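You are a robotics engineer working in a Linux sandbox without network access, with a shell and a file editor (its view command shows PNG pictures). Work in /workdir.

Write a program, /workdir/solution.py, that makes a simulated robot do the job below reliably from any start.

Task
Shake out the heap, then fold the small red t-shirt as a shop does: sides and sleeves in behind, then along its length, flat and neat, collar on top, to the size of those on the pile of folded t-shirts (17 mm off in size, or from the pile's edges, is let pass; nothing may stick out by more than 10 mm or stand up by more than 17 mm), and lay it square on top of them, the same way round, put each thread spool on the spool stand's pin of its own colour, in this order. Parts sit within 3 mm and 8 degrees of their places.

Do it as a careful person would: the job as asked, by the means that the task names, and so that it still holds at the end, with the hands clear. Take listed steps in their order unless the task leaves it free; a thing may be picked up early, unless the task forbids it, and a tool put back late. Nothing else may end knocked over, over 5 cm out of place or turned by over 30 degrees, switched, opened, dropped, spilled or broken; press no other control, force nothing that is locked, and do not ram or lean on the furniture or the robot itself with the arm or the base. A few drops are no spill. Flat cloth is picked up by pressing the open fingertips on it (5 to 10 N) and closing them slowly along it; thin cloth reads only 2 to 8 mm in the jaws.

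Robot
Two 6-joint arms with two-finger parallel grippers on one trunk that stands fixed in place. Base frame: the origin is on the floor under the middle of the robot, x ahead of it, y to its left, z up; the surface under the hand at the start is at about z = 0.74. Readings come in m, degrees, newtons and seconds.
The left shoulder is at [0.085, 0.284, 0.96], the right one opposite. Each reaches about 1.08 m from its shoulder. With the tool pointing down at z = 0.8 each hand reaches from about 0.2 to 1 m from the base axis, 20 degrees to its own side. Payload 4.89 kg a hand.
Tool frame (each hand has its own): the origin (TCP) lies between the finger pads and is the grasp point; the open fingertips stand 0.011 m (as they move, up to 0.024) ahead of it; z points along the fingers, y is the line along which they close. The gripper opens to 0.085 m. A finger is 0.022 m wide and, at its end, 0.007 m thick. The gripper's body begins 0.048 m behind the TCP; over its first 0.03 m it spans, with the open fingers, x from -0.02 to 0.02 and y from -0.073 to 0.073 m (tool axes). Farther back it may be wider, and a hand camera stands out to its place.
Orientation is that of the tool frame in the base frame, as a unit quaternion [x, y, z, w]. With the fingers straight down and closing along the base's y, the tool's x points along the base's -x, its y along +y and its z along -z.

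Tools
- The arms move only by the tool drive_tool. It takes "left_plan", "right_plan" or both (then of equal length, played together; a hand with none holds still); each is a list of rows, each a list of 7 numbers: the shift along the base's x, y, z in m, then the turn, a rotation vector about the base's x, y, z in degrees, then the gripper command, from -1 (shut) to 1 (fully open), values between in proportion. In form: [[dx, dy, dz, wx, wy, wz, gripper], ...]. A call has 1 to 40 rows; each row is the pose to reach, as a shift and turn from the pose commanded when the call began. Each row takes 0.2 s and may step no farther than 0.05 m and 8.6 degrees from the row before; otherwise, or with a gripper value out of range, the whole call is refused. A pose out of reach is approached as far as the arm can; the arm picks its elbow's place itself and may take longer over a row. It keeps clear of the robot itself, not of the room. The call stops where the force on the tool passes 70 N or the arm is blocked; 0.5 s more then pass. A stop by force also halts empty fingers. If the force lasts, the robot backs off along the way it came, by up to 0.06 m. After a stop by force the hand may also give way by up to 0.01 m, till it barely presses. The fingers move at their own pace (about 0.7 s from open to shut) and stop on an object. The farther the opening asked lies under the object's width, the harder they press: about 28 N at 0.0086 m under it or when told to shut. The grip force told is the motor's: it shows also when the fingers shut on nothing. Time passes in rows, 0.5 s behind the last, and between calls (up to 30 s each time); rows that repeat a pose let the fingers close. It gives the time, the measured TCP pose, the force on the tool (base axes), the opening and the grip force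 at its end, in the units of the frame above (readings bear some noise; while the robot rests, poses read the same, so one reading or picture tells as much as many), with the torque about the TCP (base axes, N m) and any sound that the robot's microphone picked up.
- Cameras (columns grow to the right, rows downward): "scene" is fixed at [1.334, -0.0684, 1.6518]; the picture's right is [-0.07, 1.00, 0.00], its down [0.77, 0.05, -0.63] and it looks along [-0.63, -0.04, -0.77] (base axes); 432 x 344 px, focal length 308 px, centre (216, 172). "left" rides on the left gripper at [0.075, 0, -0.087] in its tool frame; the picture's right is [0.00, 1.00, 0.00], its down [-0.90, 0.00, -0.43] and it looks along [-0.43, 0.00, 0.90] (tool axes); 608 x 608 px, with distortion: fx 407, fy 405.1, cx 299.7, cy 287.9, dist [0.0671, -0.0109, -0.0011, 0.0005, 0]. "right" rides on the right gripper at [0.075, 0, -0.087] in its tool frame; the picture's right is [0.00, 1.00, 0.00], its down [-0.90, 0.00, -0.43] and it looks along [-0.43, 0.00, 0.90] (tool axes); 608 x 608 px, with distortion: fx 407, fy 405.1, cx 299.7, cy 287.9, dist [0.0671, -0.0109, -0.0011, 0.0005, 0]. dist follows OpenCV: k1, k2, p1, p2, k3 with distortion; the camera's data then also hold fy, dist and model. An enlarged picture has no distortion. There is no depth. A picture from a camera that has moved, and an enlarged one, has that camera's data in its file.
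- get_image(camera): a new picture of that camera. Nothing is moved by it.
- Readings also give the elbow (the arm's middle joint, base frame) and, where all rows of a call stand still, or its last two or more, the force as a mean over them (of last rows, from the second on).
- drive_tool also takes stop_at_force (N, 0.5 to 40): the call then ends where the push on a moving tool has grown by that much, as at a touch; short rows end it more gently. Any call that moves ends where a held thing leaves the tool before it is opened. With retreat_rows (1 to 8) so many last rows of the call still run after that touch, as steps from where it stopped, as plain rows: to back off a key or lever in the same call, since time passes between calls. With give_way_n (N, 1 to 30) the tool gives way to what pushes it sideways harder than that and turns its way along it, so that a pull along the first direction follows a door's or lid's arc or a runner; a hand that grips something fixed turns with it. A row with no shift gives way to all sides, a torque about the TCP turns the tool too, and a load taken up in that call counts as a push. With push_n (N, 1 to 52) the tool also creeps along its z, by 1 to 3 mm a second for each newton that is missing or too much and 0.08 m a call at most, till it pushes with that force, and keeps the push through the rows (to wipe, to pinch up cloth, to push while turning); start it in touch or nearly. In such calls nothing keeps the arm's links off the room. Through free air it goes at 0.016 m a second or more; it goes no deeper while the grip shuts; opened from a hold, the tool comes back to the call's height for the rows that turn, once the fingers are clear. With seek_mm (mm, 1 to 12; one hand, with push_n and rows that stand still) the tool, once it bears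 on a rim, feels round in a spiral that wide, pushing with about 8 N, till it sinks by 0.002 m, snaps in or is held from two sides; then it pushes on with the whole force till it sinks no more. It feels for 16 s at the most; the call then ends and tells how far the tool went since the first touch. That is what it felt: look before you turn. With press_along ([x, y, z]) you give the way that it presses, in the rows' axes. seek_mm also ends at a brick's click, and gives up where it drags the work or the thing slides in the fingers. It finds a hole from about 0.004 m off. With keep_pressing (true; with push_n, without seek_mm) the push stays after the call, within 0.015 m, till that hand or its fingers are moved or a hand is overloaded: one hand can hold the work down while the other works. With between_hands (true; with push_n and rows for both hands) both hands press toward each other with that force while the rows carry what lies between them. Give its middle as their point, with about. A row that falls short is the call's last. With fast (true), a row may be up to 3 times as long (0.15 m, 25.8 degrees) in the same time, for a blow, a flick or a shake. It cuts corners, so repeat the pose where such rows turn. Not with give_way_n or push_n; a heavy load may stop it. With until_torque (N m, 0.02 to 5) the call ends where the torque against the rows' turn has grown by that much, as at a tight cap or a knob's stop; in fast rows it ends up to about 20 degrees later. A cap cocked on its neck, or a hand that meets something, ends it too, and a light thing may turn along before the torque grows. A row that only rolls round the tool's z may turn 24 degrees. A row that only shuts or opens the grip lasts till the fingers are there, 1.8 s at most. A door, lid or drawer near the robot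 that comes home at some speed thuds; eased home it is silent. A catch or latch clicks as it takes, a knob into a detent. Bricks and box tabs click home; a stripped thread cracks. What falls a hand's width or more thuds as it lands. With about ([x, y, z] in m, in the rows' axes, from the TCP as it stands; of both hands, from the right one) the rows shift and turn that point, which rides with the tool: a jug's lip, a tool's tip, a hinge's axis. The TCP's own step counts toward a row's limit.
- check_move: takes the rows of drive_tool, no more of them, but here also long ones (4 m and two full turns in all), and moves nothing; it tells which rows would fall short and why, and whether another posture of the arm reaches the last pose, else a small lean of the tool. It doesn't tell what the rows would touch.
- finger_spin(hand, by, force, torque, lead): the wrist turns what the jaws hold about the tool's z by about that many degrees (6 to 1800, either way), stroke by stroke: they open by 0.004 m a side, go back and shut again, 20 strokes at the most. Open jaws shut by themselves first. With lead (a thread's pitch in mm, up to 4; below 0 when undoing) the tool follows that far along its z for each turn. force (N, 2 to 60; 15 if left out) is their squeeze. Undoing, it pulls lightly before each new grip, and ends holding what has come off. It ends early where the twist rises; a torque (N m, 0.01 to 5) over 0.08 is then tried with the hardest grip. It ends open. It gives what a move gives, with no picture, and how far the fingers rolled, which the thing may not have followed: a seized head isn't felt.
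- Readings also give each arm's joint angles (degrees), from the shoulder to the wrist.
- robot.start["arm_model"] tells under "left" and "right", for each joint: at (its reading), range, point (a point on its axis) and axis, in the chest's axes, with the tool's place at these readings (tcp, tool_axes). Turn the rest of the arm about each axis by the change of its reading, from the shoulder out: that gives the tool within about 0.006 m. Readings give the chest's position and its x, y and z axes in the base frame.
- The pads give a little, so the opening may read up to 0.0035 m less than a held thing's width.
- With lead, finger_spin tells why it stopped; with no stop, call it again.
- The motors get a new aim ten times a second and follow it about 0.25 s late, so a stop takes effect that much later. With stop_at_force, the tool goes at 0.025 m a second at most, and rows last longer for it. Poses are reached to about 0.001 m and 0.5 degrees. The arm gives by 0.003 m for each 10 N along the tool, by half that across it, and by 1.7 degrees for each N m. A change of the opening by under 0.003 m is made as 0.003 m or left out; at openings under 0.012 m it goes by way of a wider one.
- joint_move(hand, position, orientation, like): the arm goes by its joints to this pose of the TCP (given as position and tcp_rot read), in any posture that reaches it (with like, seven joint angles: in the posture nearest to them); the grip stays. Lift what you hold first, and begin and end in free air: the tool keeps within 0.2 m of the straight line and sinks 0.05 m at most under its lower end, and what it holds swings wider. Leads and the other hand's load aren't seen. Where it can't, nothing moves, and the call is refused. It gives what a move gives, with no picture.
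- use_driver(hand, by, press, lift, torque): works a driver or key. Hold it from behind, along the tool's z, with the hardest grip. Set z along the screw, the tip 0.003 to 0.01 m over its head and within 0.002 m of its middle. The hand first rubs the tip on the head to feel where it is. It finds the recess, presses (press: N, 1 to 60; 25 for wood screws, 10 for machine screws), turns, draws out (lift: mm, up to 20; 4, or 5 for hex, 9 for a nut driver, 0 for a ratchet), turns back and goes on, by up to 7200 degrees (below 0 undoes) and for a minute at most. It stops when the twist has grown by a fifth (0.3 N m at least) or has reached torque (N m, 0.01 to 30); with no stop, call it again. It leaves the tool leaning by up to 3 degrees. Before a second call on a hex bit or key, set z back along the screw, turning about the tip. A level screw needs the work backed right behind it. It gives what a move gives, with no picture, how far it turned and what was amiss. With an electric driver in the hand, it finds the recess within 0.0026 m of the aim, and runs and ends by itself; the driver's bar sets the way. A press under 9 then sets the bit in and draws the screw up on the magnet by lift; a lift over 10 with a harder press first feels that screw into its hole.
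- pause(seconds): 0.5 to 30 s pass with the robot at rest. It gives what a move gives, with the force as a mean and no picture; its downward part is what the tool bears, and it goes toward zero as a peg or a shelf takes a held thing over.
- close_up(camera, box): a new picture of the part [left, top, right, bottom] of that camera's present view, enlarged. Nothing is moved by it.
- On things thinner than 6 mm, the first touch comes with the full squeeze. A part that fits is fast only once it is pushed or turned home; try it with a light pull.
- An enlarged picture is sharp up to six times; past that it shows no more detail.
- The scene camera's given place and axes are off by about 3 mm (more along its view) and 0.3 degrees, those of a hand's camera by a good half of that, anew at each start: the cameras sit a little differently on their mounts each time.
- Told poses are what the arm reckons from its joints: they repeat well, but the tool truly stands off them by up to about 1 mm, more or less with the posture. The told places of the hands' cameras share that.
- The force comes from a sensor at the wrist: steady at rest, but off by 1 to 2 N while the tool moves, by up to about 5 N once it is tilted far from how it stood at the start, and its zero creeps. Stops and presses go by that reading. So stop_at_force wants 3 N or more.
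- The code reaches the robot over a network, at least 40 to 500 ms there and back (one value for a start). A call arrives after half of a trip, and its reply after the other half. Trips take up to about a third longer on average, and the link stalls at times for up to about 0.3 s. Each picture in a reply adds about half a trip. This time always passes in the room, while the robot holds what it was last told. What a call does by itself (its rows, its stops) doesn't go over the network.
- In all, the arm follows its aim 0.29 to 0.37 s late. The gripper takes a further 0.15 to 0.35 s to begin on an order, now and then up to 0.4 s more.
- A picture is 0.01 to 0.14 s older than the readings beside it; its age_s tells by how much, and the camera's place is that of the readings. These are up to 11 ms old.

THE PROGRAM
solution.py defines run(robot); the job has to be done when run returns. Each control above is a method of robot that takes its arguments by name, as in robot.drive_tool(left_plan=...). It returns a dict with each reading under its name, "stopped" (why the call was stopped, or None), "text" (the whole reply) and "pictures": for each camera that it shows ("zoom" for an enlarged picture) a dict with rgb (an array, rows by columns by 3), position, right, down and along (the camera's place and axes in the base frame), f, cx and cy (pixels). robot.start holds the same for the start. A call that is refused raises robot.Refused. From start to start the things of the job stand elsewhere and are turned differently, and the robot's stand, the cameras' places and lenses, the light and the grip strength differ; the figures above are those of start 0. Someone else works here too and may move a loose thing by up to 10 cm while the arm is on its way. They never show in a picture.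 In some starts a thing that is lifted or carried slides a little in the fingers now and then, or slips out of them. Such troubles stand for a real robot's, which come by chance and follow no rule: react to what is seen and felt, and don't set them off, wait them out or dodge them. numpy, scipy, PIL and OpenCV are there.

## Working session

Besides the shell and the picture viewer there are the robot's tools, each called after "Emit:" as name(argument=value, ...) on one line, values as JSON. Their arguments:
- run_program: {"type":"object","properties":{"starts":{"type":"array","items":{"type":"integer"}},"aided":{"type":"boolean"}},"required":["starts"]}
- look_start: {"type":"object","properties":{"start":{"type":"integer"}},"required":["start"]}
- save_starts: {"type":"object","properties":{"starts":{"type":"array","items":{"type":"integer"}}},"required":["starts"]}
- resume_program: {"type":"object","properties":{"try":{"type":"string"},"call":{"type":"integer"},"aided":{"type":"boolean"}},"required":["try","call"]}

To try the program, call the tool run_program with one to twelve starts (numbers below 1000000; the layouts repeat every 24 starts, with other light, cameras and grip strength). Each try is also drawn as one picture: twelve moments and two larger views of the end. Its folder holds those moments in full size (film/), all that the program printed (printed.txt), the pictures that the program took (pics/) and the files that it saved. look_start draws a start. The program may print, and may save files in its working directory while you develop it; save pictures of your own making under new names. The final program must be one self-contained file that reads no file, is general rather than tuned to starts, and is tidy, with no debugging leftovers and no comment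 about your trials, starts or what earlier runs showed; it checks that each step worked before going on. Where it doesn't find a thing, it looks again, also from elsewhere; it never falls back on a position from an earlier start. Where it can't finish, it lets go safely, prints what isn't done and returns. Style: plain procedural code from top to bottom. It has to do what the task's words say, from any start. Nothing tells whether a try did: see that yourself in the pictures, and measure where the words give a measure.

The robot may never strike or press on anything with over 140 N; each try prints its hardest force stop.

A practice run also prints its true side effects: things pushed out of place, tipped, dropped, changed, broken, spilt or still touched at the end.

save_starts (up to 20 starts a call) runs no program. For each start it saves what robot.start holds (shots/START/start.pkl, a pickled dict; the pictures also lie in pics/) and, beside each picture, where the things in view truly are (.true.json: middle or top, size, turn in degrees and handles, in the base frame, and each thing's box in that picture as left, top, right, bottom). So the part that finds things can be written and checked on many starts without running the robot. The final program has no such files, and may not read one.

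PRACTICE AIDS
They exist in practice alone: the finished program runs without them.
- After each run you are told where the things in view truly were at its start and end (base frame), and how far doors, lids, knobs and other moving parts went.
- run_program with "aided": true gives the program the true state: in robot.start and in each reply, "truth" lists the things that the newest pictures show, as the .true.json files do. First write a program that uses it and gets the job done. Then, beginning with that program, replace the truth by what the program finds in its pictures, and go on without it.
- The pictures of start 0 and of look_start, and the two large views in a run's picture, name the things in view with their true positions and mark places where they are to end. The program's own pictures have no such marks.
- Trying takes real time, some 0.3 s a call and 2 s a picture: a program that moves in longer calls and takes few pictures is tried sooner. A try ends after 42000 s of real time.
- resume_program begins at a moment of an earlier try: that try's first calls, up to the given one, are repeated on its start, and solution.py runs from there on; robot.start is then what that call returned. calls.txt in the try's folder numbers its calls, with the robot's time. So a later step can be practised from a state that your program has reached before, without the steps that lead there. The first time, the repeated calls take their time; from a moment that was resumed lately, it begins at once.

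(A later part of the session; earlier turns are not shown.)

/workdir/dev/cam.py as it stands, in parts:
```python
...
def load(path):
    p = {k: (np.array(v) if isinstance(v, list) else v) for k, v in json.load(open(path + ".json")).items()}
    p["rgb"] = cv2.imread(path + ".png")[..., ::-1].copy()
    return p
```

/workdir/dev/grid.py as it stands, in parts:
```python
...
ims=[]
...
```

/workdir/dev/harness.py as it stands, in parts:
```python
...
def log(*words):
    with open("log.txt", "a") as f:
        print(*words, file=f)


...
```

View /workdir/view/a.png

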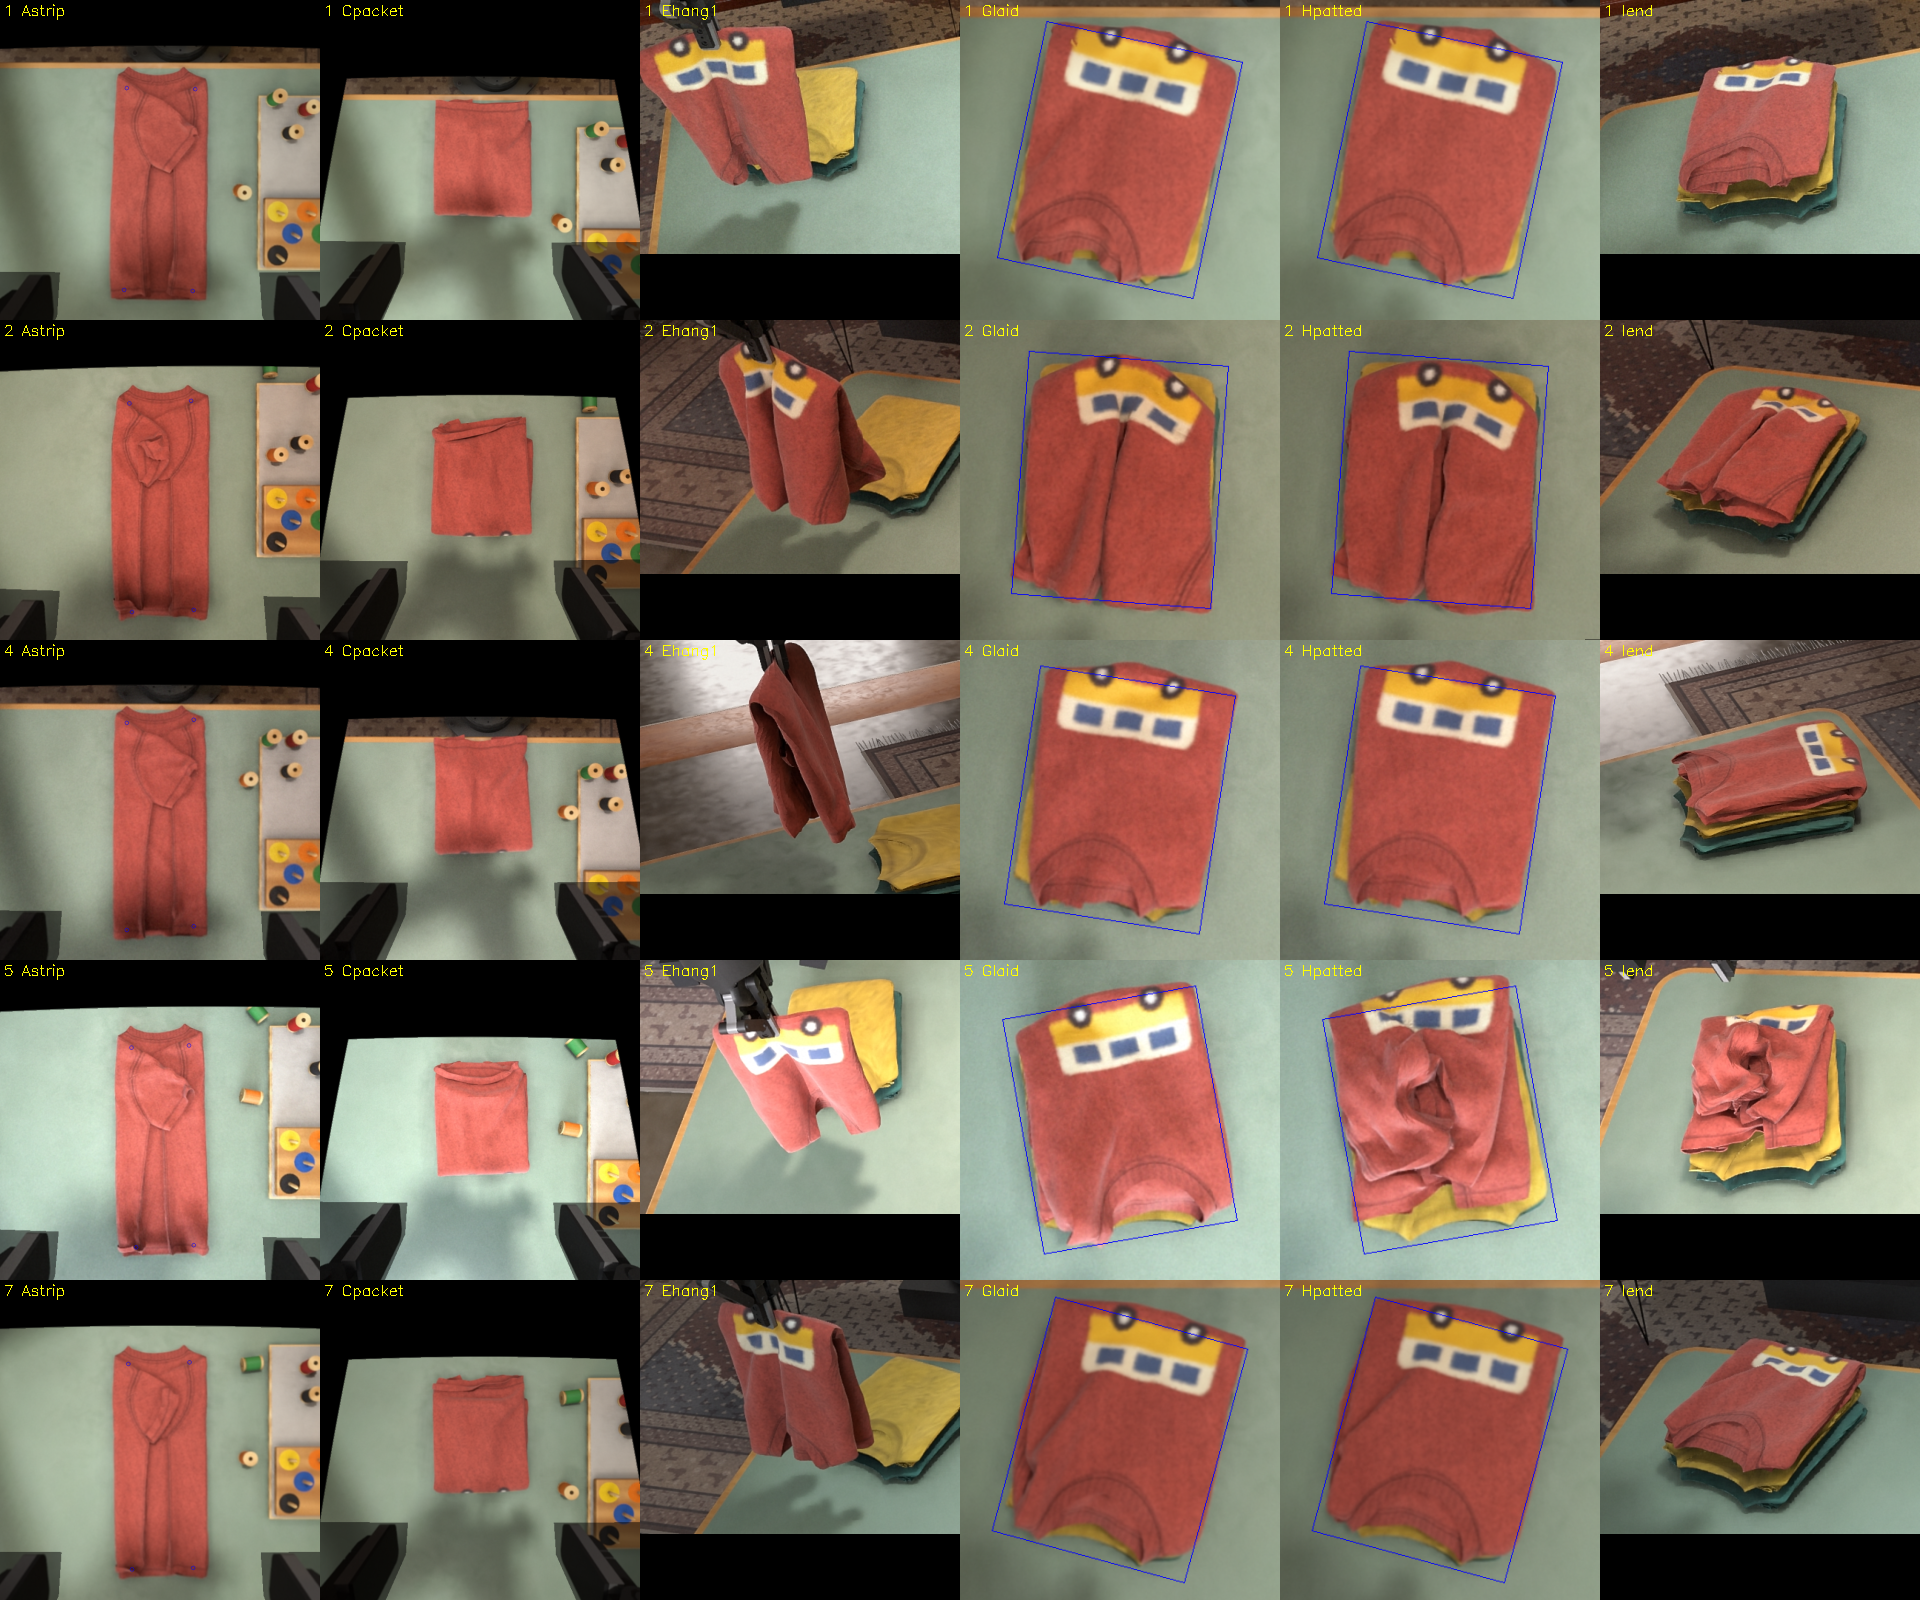

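View /workdir/view/b.png

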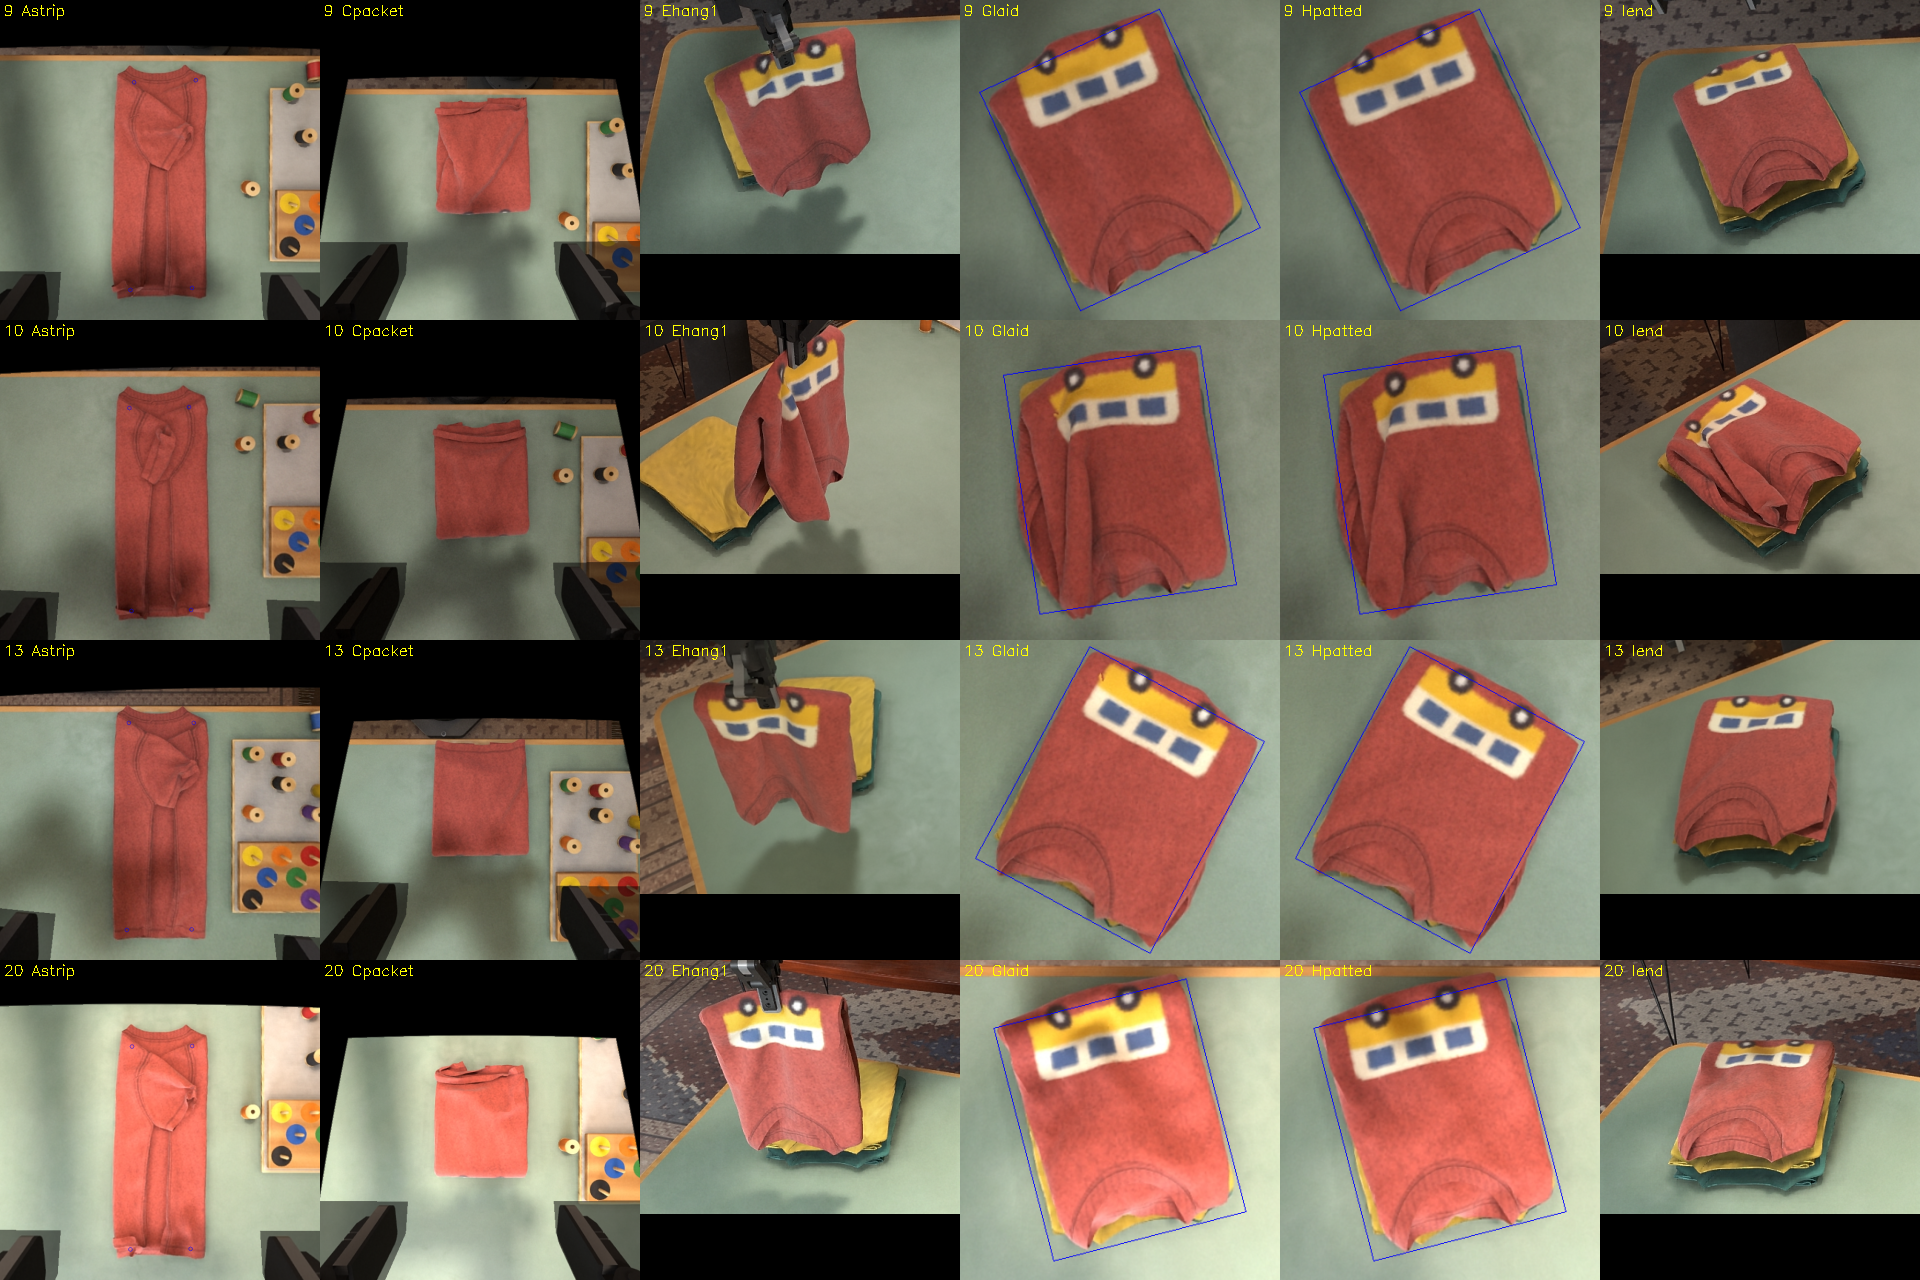

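```bash
cd /workdir; python3 - <<'E'
import pickle,cv2,numpy as np
rows=[]
for s in (2,5,7,10,1,13):
    d=f'runs/013_start{s}'; ims=[cv2.imread(d+'/k_Ehang0.png')]
    for t in ('own0','scene0'): ims.append(pickle.load(open(f'{d}/p_{t}.pkl','rb'))[0]['rgb'][...,::-1])
    out=[]
    for im in ims:
        c=np.zeros((320,320,3),np.uint8); k=320/max(im.shape[:2]); im=cv2.resize(im,None,fx=k,fy=k,interpolation=cv2.INTER_AREA); c[:im.shape[0],:im.shape[1]]=im[:320,:320]; cv2.putText(c,str(s),(3,15),0,0.6,(0,255,255),2); out.append(c)
    rows.append(np.hstack(out))
a=np.vstack([np.hstack(rows[i:i+2]) for i in (0,2,4)])
cv2.imwrite('view/a.png',a)
E
python3 dev/grid.py 012 Ehang,Glaid 8 240 0.9; python3 -c "
import cv2,numpy as np
a=cv2.imread('view/a.png');b=cv2.imread('view/m.png');cv2.imwrite('view/m.png',np.vstack([a,b]))"; grep -A14 "^packet" runs/013_start2/log.txt | grep -v TRUTH | cut -c1-250;  grep -A8 "^packet" runs/012_start2/log.txt | grep -v TRUTH | cut -c1-250
```

```text
packet [ 0.232   0.1974 -3.022   0.0414  0.035 ]
#83 drive_tool t=199.0 real=2 rows=13 r[0.5584, 0.1211, 0.8517] w=0.0547 F=[1.0, -1.0, -0.4] 
#84 drive_tool t=200.6 real=9 rows=5 r[0.5584, 0.1213, 0.7714] w=0.0547 F=[1.2, -1.1, 0.7] 
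#85 drive_tool t=201.7 real=15 rows=2 r[0.5602, 0.1205, 0.7765] w=0.0043 F=[1.1, -0.8, -1.0] 
held {'right': (0.0043, -1.0)}
#86 drive_tool t=204.8 real=43 rows=12 r[0.4312, 0.126, 1.0758] w=0.0043 F=[0.5, 0.0, -0.1] 
#87 drive_tool t=211.2 real=74 rows=29 r[0.6639, -0.3733, 1.0756] w=0.0043 F=[0.0, 0.2, -0.4] 
#88 close_up t=None real=2 {'camera': 'scene', 'box': [22, 126, 147, 225]}
#89 drive_tool t=214.4 real=43 rows=12 r[0.4252, -0.3544, 0.8483] w=0.0041 F=[0.6, 0.8, 0.8] 
#90 get_image t=None real=2 {'camera': 'right'}
#91 drive_tool t=215.5 real=20 rows=2 r[0.3896, -0.3507, 0.8243] w=0.0041 F=[0.0, 0.7, 0.3] 
#92 close_up t=None real=1 {'camera': 'scene', 'box': [73, 125, 169, 221]}
#93 get_image t=None real=2 {'camera': 'scene'}
packet [ 0.236   0.1851 -3.3733  0.0405  0.      0.047 ]
#80 drive_tool t=190.7 real=3 rows=13 r[0.5187, 0.1112, 0.851] w=0.0557 F=[1.0, -0.9, -0.3] 
#81 drive_tool t=193.4 real=46 rows=5 r[0.5184, 0.112, 0.772] w=0.0557 F=[1.3, -0.8, 2.1] 
#82 drive_tool t=195.1 real=44 rows=2 r[0.5203, 0.1112, 0.7765] w=0.0060 F=[0.8, -0.6, 0.6] 
held {'right': (0.006, 0.6)}
#83 drive_tool t=197.3 real=62 rows=8 r[0.3915, 0.1233, 1.0756] w=0.0053 F=[0.4, 0.2, -0.6] 
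#84 drive_tool t=200.8 real=87 rows=14 r[0.6651, -0.3749, 1.0759] w=0.0053 F=[0.1, 0.2, -0.4] 
#85 close_up t=None real=2 {'camera': 'scene', 'box': [22, 126, 146, 225]}
#86 drive_tool t=204.3 real=101 rows=14 r[0.3897, -0.3515, 0.8238] w=0.0048 F=[1.4, 0.6, 0.4] 
```

View /workdir/view/m.png

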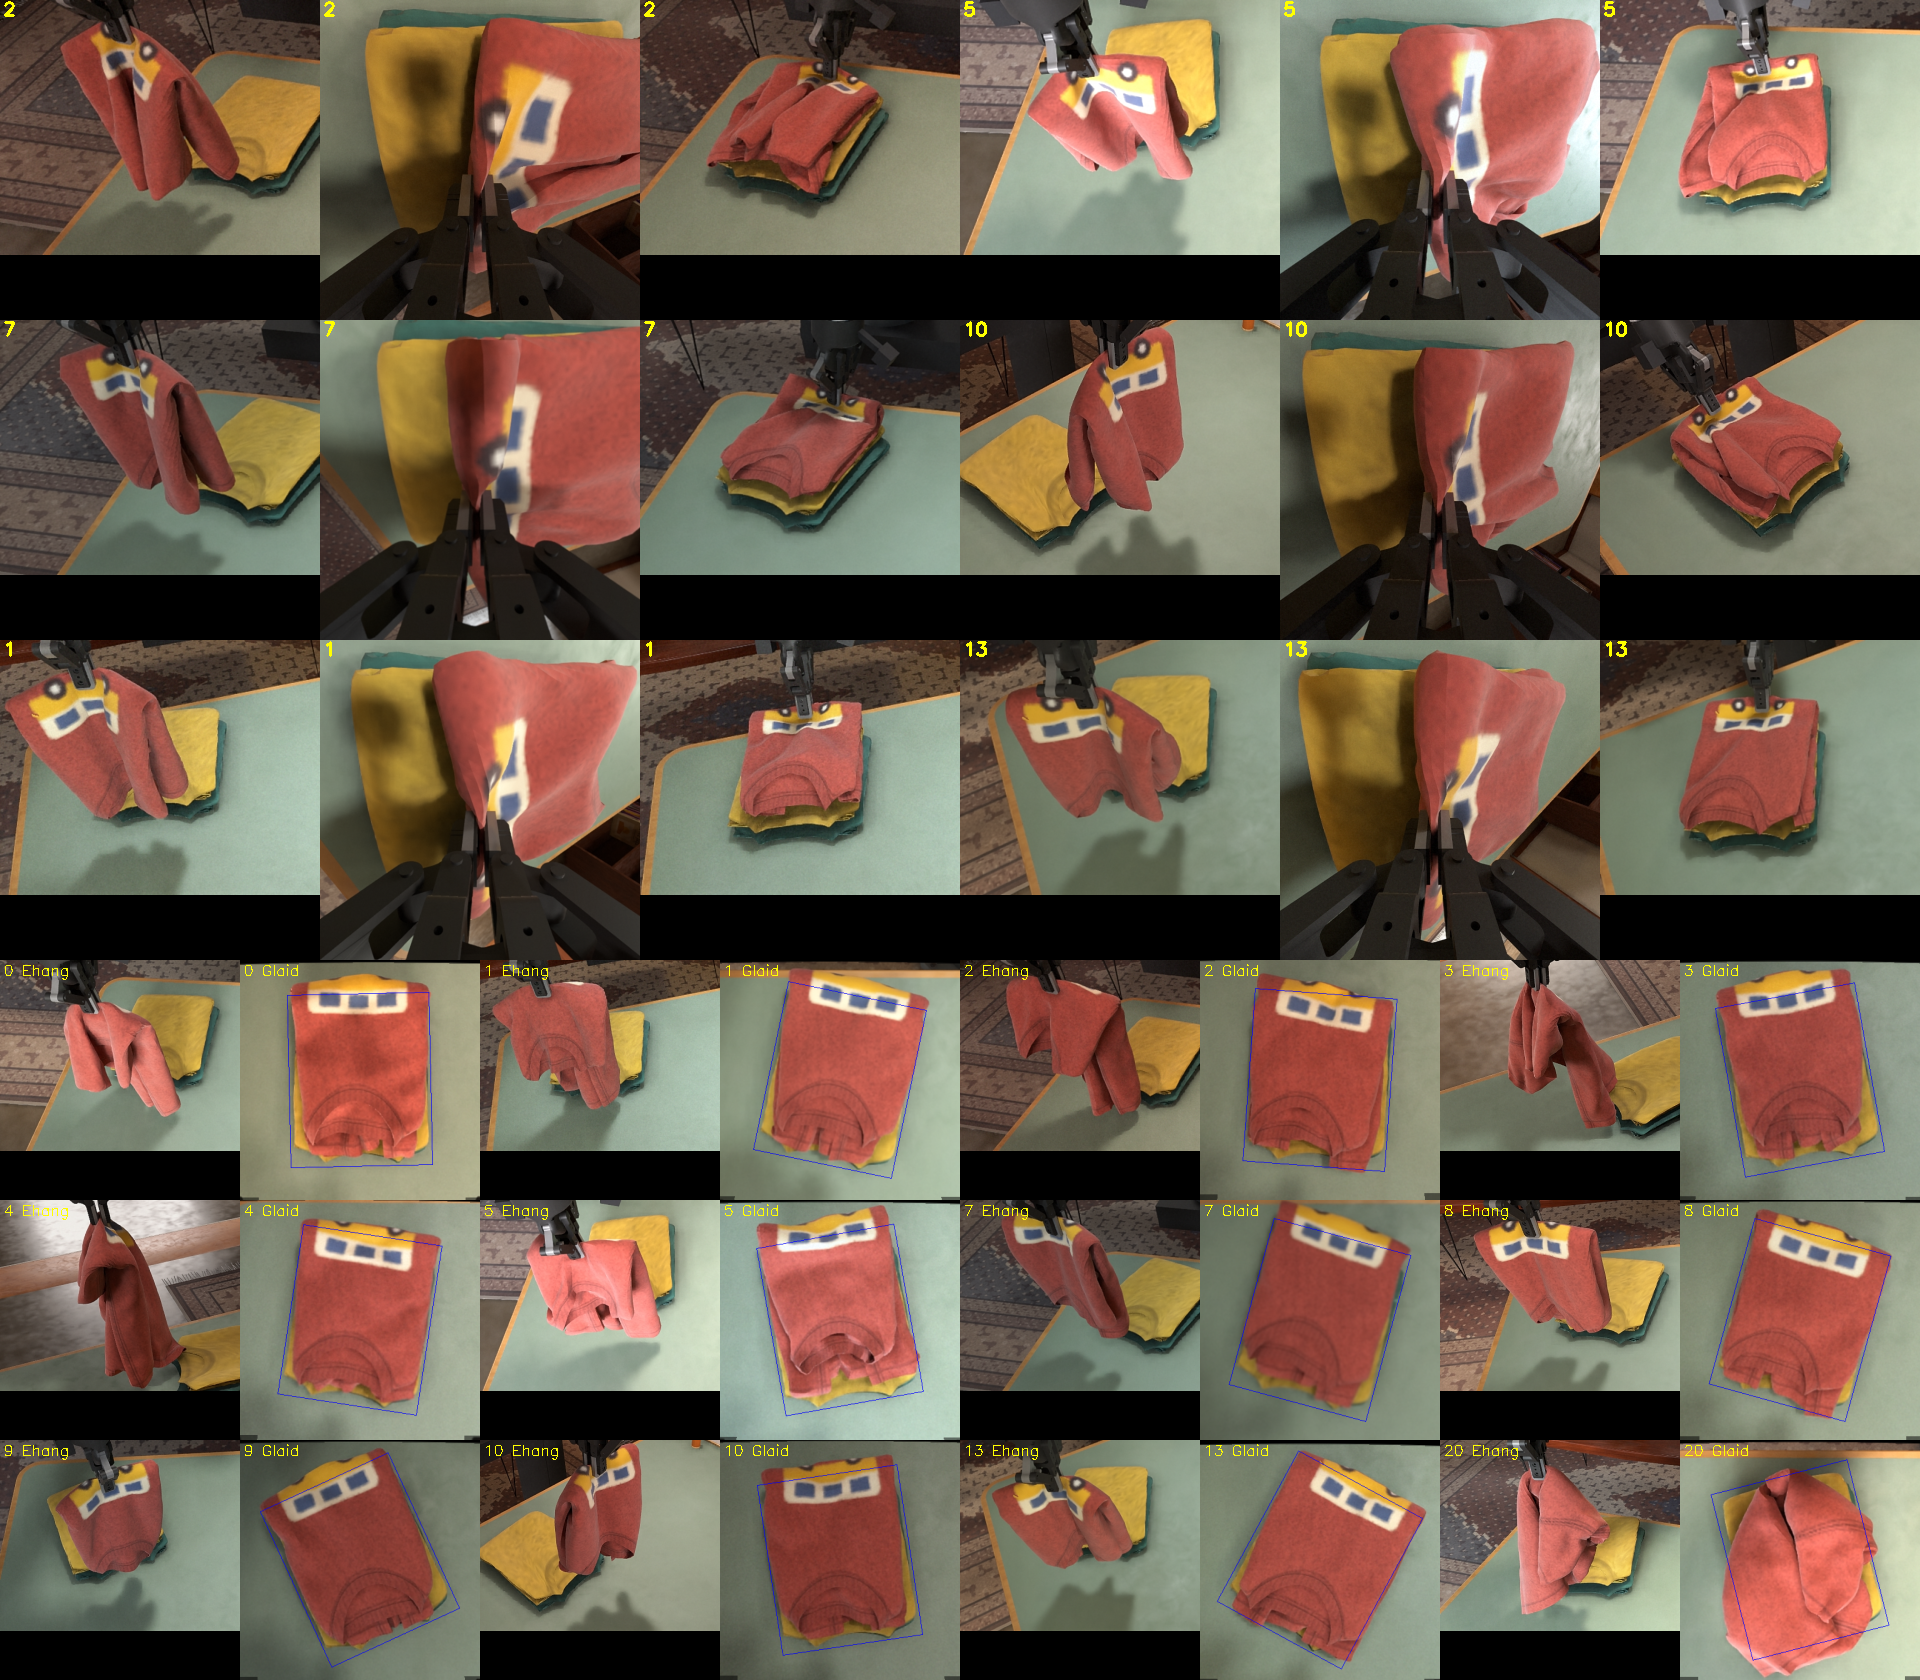

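```bash
cd /workdir; for s in 2 7 10 5; do grep -B4 "^packet" runs/013_start$s/log.txt | grep "^#" | tail -1 | cut -c1-60; grep -A3 "^room" runs/013_start$s/log.txt | head -3| cut -c1-600; done; sed -n 80,84p runs/013_start2/calls.txt | cut -c1-150
python3 - <<'E'
import pickle,re,json,numpy as np
R={}
for s in (1,2,4,5,7,9,10,13,20):
    pile=pickle.load(open(f'runs/013_start{s}/p_empty.pkl','rb'))[1]['pile']
    t=open(f'runs/013_start{s}/log.txt').read()
    line=t[t.index('room {')+5:]; line=line[:line.index('}}')+2]
    room=eval(line,{'array':np.array,'np':np})
    room['stack']=pile; room['pile']=pile['centre']
    R[s]=room
open('dev/rooms.txt','w').write('from numpy import array\n_ROOMS = '+repr(R)+'\n')
print(R[2])
E
```

```text
#82 get_image t=None real=1 {'camera': 'right'}
room {'low': array([ 0.28 , -0.544]), 'high': array([0.952, 0.624]), 'heap': array([ 0.80074875, -0.33923921]), 'pile': array([ 0.49150464, -0.36044964]), 'rest': array([0.45      , 0.43211865, 1.05      , 0.        , 0.        ,
       0.        , 0.085     ]), 'near': np.float64(0.2799999999999999), 'right': np.float64(-0.27188134896359795), 'left': np.float64(0.298118651036402), 'collar': array([0.345     , 0.01311865]), 'stack': {'centre': array([ 0.49150464, -0.36044964]), 'u': array([ 0.99731039, -0.07329378]), 'v': array([0.07329378, 0.99731039]), 'length': np.float64(0.2208322458725307), 'width': np.float64(0.18162570185104543)}}
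#11 drive_tool t=19.1 real=2 rows=7 l[0.4497, 0.4321, 1.0492] w=0.0852 F=[-0.2, 0.3, -0.5] r[0.8442, -0.3406, 1.0417] w=0.0852 F=[0.6, -0.4, -0.4] 
#81 get_image t=None real=1 {'camera': 'right'}
room {'low': array([ 0.28 , -0.648]), 'high': array([0.956, 0.52 ]), 'heap': array([ 0.7818692 , -0.46865313]), 'pile': array([ 0.44794377, -0.44935177]), 'rest': array([0.45      , 0.34308547, 1.05      , 0.        , 0.        ,
       0.        , 0.085     ]), 'near': np.float64(0.27599999999999997), 'right': np.float64(-0.3429145321976726), 'left': np.float64(0.14108546780232745), 'collar': array([ 0.345     , -0.10891453]), 'stack': {'centre': array([ 0.44794377, -0.44935177]), 'u': array([ 0.95731654, -0.2890416 ]), 'v': array([0.2890416 , 0.95731654]), 'length': np.float64(0.2200208867444119), 'width': np.float64(0.1801417064611963)}}
#11 drive_tool t=20.4 real=2 rows=8 l[0.4499, 0.343, 1.0498] w=0.0853 F=[-0.1, -0.3, 0.1] r[0.836, -0.4683, 1.0394] w=0.0853 F=[0.0, 0.1, 0.1] 
#81 get_image t=None real=1 {'camera': 'right'}
room {'low': array([ 0.384, -0.6  ]), 'high': array([1.056, 0.572]), 'heap': array([ 0.91925848, -0.41396299]), 'pile': array([ 0.57555747, -0.36652378]), 'rest': array([0.45      , 0.41731402, 1.05      , 0.        , 0.        ,
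       0.        , 0.085     ]), 'near': np.float64(0.37800000000000006), 'right': np.float64(-0.27268597742523737), 'left': np.float64(0.19531402257476266), 'collar': array([ 0.403     , -0.05468598]), 'stack': {'centre': array([ 0.57555747, -0.36652378]), 'u': array([0.98876622, 0.14947025]), 'v': array([-0.14947025,  0.98876622]), 'length': np.float64(0.21980552286221294), 'width': np.float64(0.18084096131761623)}}
#11 drive_tool t=19.1 real=1 rows=6 l[0.45, 0.4172, 1.0498] w=0.0851 F=[-0.2, 0.6, 0.0] r[0.8966, -0.4135, 1.0546] w=0.0851 F=[0.8, 0.8, -0.4] 
#82 get_image t=None real=1 {'camera': 'right'}
room {'low': array([ 0.284, -0.544]), 'high': array([0.96 , 0.632]), 'heap': array([ 0.80010575, -0.32095842]), 'pile': array([ 0.51881301, -0.3396853 ]), 'rest': array([0.45      , 0.45763741, 1.05      , 0.        , 0.        ,
       0.        , 0.085     ]), 'near': np.float64(0.27999999999999997), 'right': np.float64(-0.24036259240598076), 'left': np.float64(0.25163740759401926), 'collar': array([0.345     , 0.00163741]), 'stack': {'centre': array([ 0.51881301, -0.3396853 ]), 'u': array([0.98511222, 0.1719125 ]), 'v': array([-0.1719125 ,  0.98511222]), 'length': np.float64(0.2169043932420539), 'width': np.float64(0.177915124641138)}}
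#11 drive_tool t=19.6 real=2 rows=7 l[0.4502, 0.4575, 1.0492] w=0.0853 F=[0.1, -0.4, -0.2] r[0.8442, -0.3221, 1.04] w=0.0853 F=[-0.8, 0.7, -0.1] 
80 190.8 s drive_tool
81 195.5 s drive_tool
82 195.6 s get_image
83 199.0 s drive_tool
84 200.6 s drive_tool
{'low': array([ 0.28 , -0.544]), 'high': array([0.952, 0.624]), 'heap': array([ 0.80074875, -0.33923921]), 'pile': array([ 0.49105865, -0.36040251]), 'rest': array([0.45      , 0.43211865, 1.05      , 0.        , 0.        ,
       0.        , 0.085     ]), 'near': np.float64(0.2799999999999999), 'right': np.float64(-0.27188134896359795), 'left': np.float64(0.298118651036402), 'collar': array([0.345     , 0.01311865]), 'stack': {'centre': array([ 0.49105865, -0.36040251]), 'u': array([ 0.9972487 , -0.07412853]), 'v': array([0.07412853, 0.9972487 ]), 'length': np.float64(0.22034443821949817), 'width': np.float64(0.18151320836894733)}}
```

```bash
cd /workdir; ls; ls dev; wc -l dev/*.py; cat dev/mk.sh
```

```text
dev
pics
runs
shots
solution.py
start0
view
base.py
cam.py
e1.py
e10.py
e2.py
e3.py
e4.py
e5.py
e6.py
e7.py
e8.py
e9.py
endstate.py
fake.py
grid.py
harness.py
mk.sh
mont.py
old2_p1.py
old2_p2.py
old_p1.py
old_p2.py
p0.py
p1.py
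p2.py
p3.py
p4.py
piles.json
rooms.txt
sheet.py
stages.py
t1.py
t10.py
t11.py
t12.py
t13.py
t2.py
t3.py
t4.py
t5.py
t6.py
t7.py
t8.py
t9.py
   147 dev/base.py
    26 dev/cam.py
    26 dev/e1.py
   102 dev/e10.py
    57 dev/e2.py
   123 dev/e3.py
   225 dev/e4.py
    33 dev/e5.py
   214 dev/e6.py
    22 dev/e7.py
    11 dev/e8.py
    57 dev/e9.py
    11 dev/endstate.py
    62 dev/fake.py
    20 dev/grid.py
    99 dev/harness.py
    14 dev/mont.py
   172 dev/old2_p1.py
   279 dev/old2_p2.py
   241 dev/old_p1.py
    41 dev/old_p2.py
   274 dev/p0.py
   189 dev/p1.py
   342 dev/p2.py
   127 dev/p3.py
   219 dev/p4.py
    10 dev/sheet.py
    11 dev/stages.py
    14 dev/t1.py
    23 dev/t10.py
    13 dev/t11.py
    10 dev/t12.py
    18 dev/t13.py
    18 dev/t2.py
    13 dev/t3.py
    23 dev/t4.py
    18 dev/t5.py
    17 dev/t6.py
    16 dev/t7.py
    42 dev/t8.py
    29 dev/t9.py
  3408 total
cd /workdir; (cat dev/p0.py dev/p1.py dev/p2.py dev/p3.py dev/p4.py dev/harness.py; echo "_PILE = $(cat dev/piles.json)"; cat dev/$1.py) > solution.py
```

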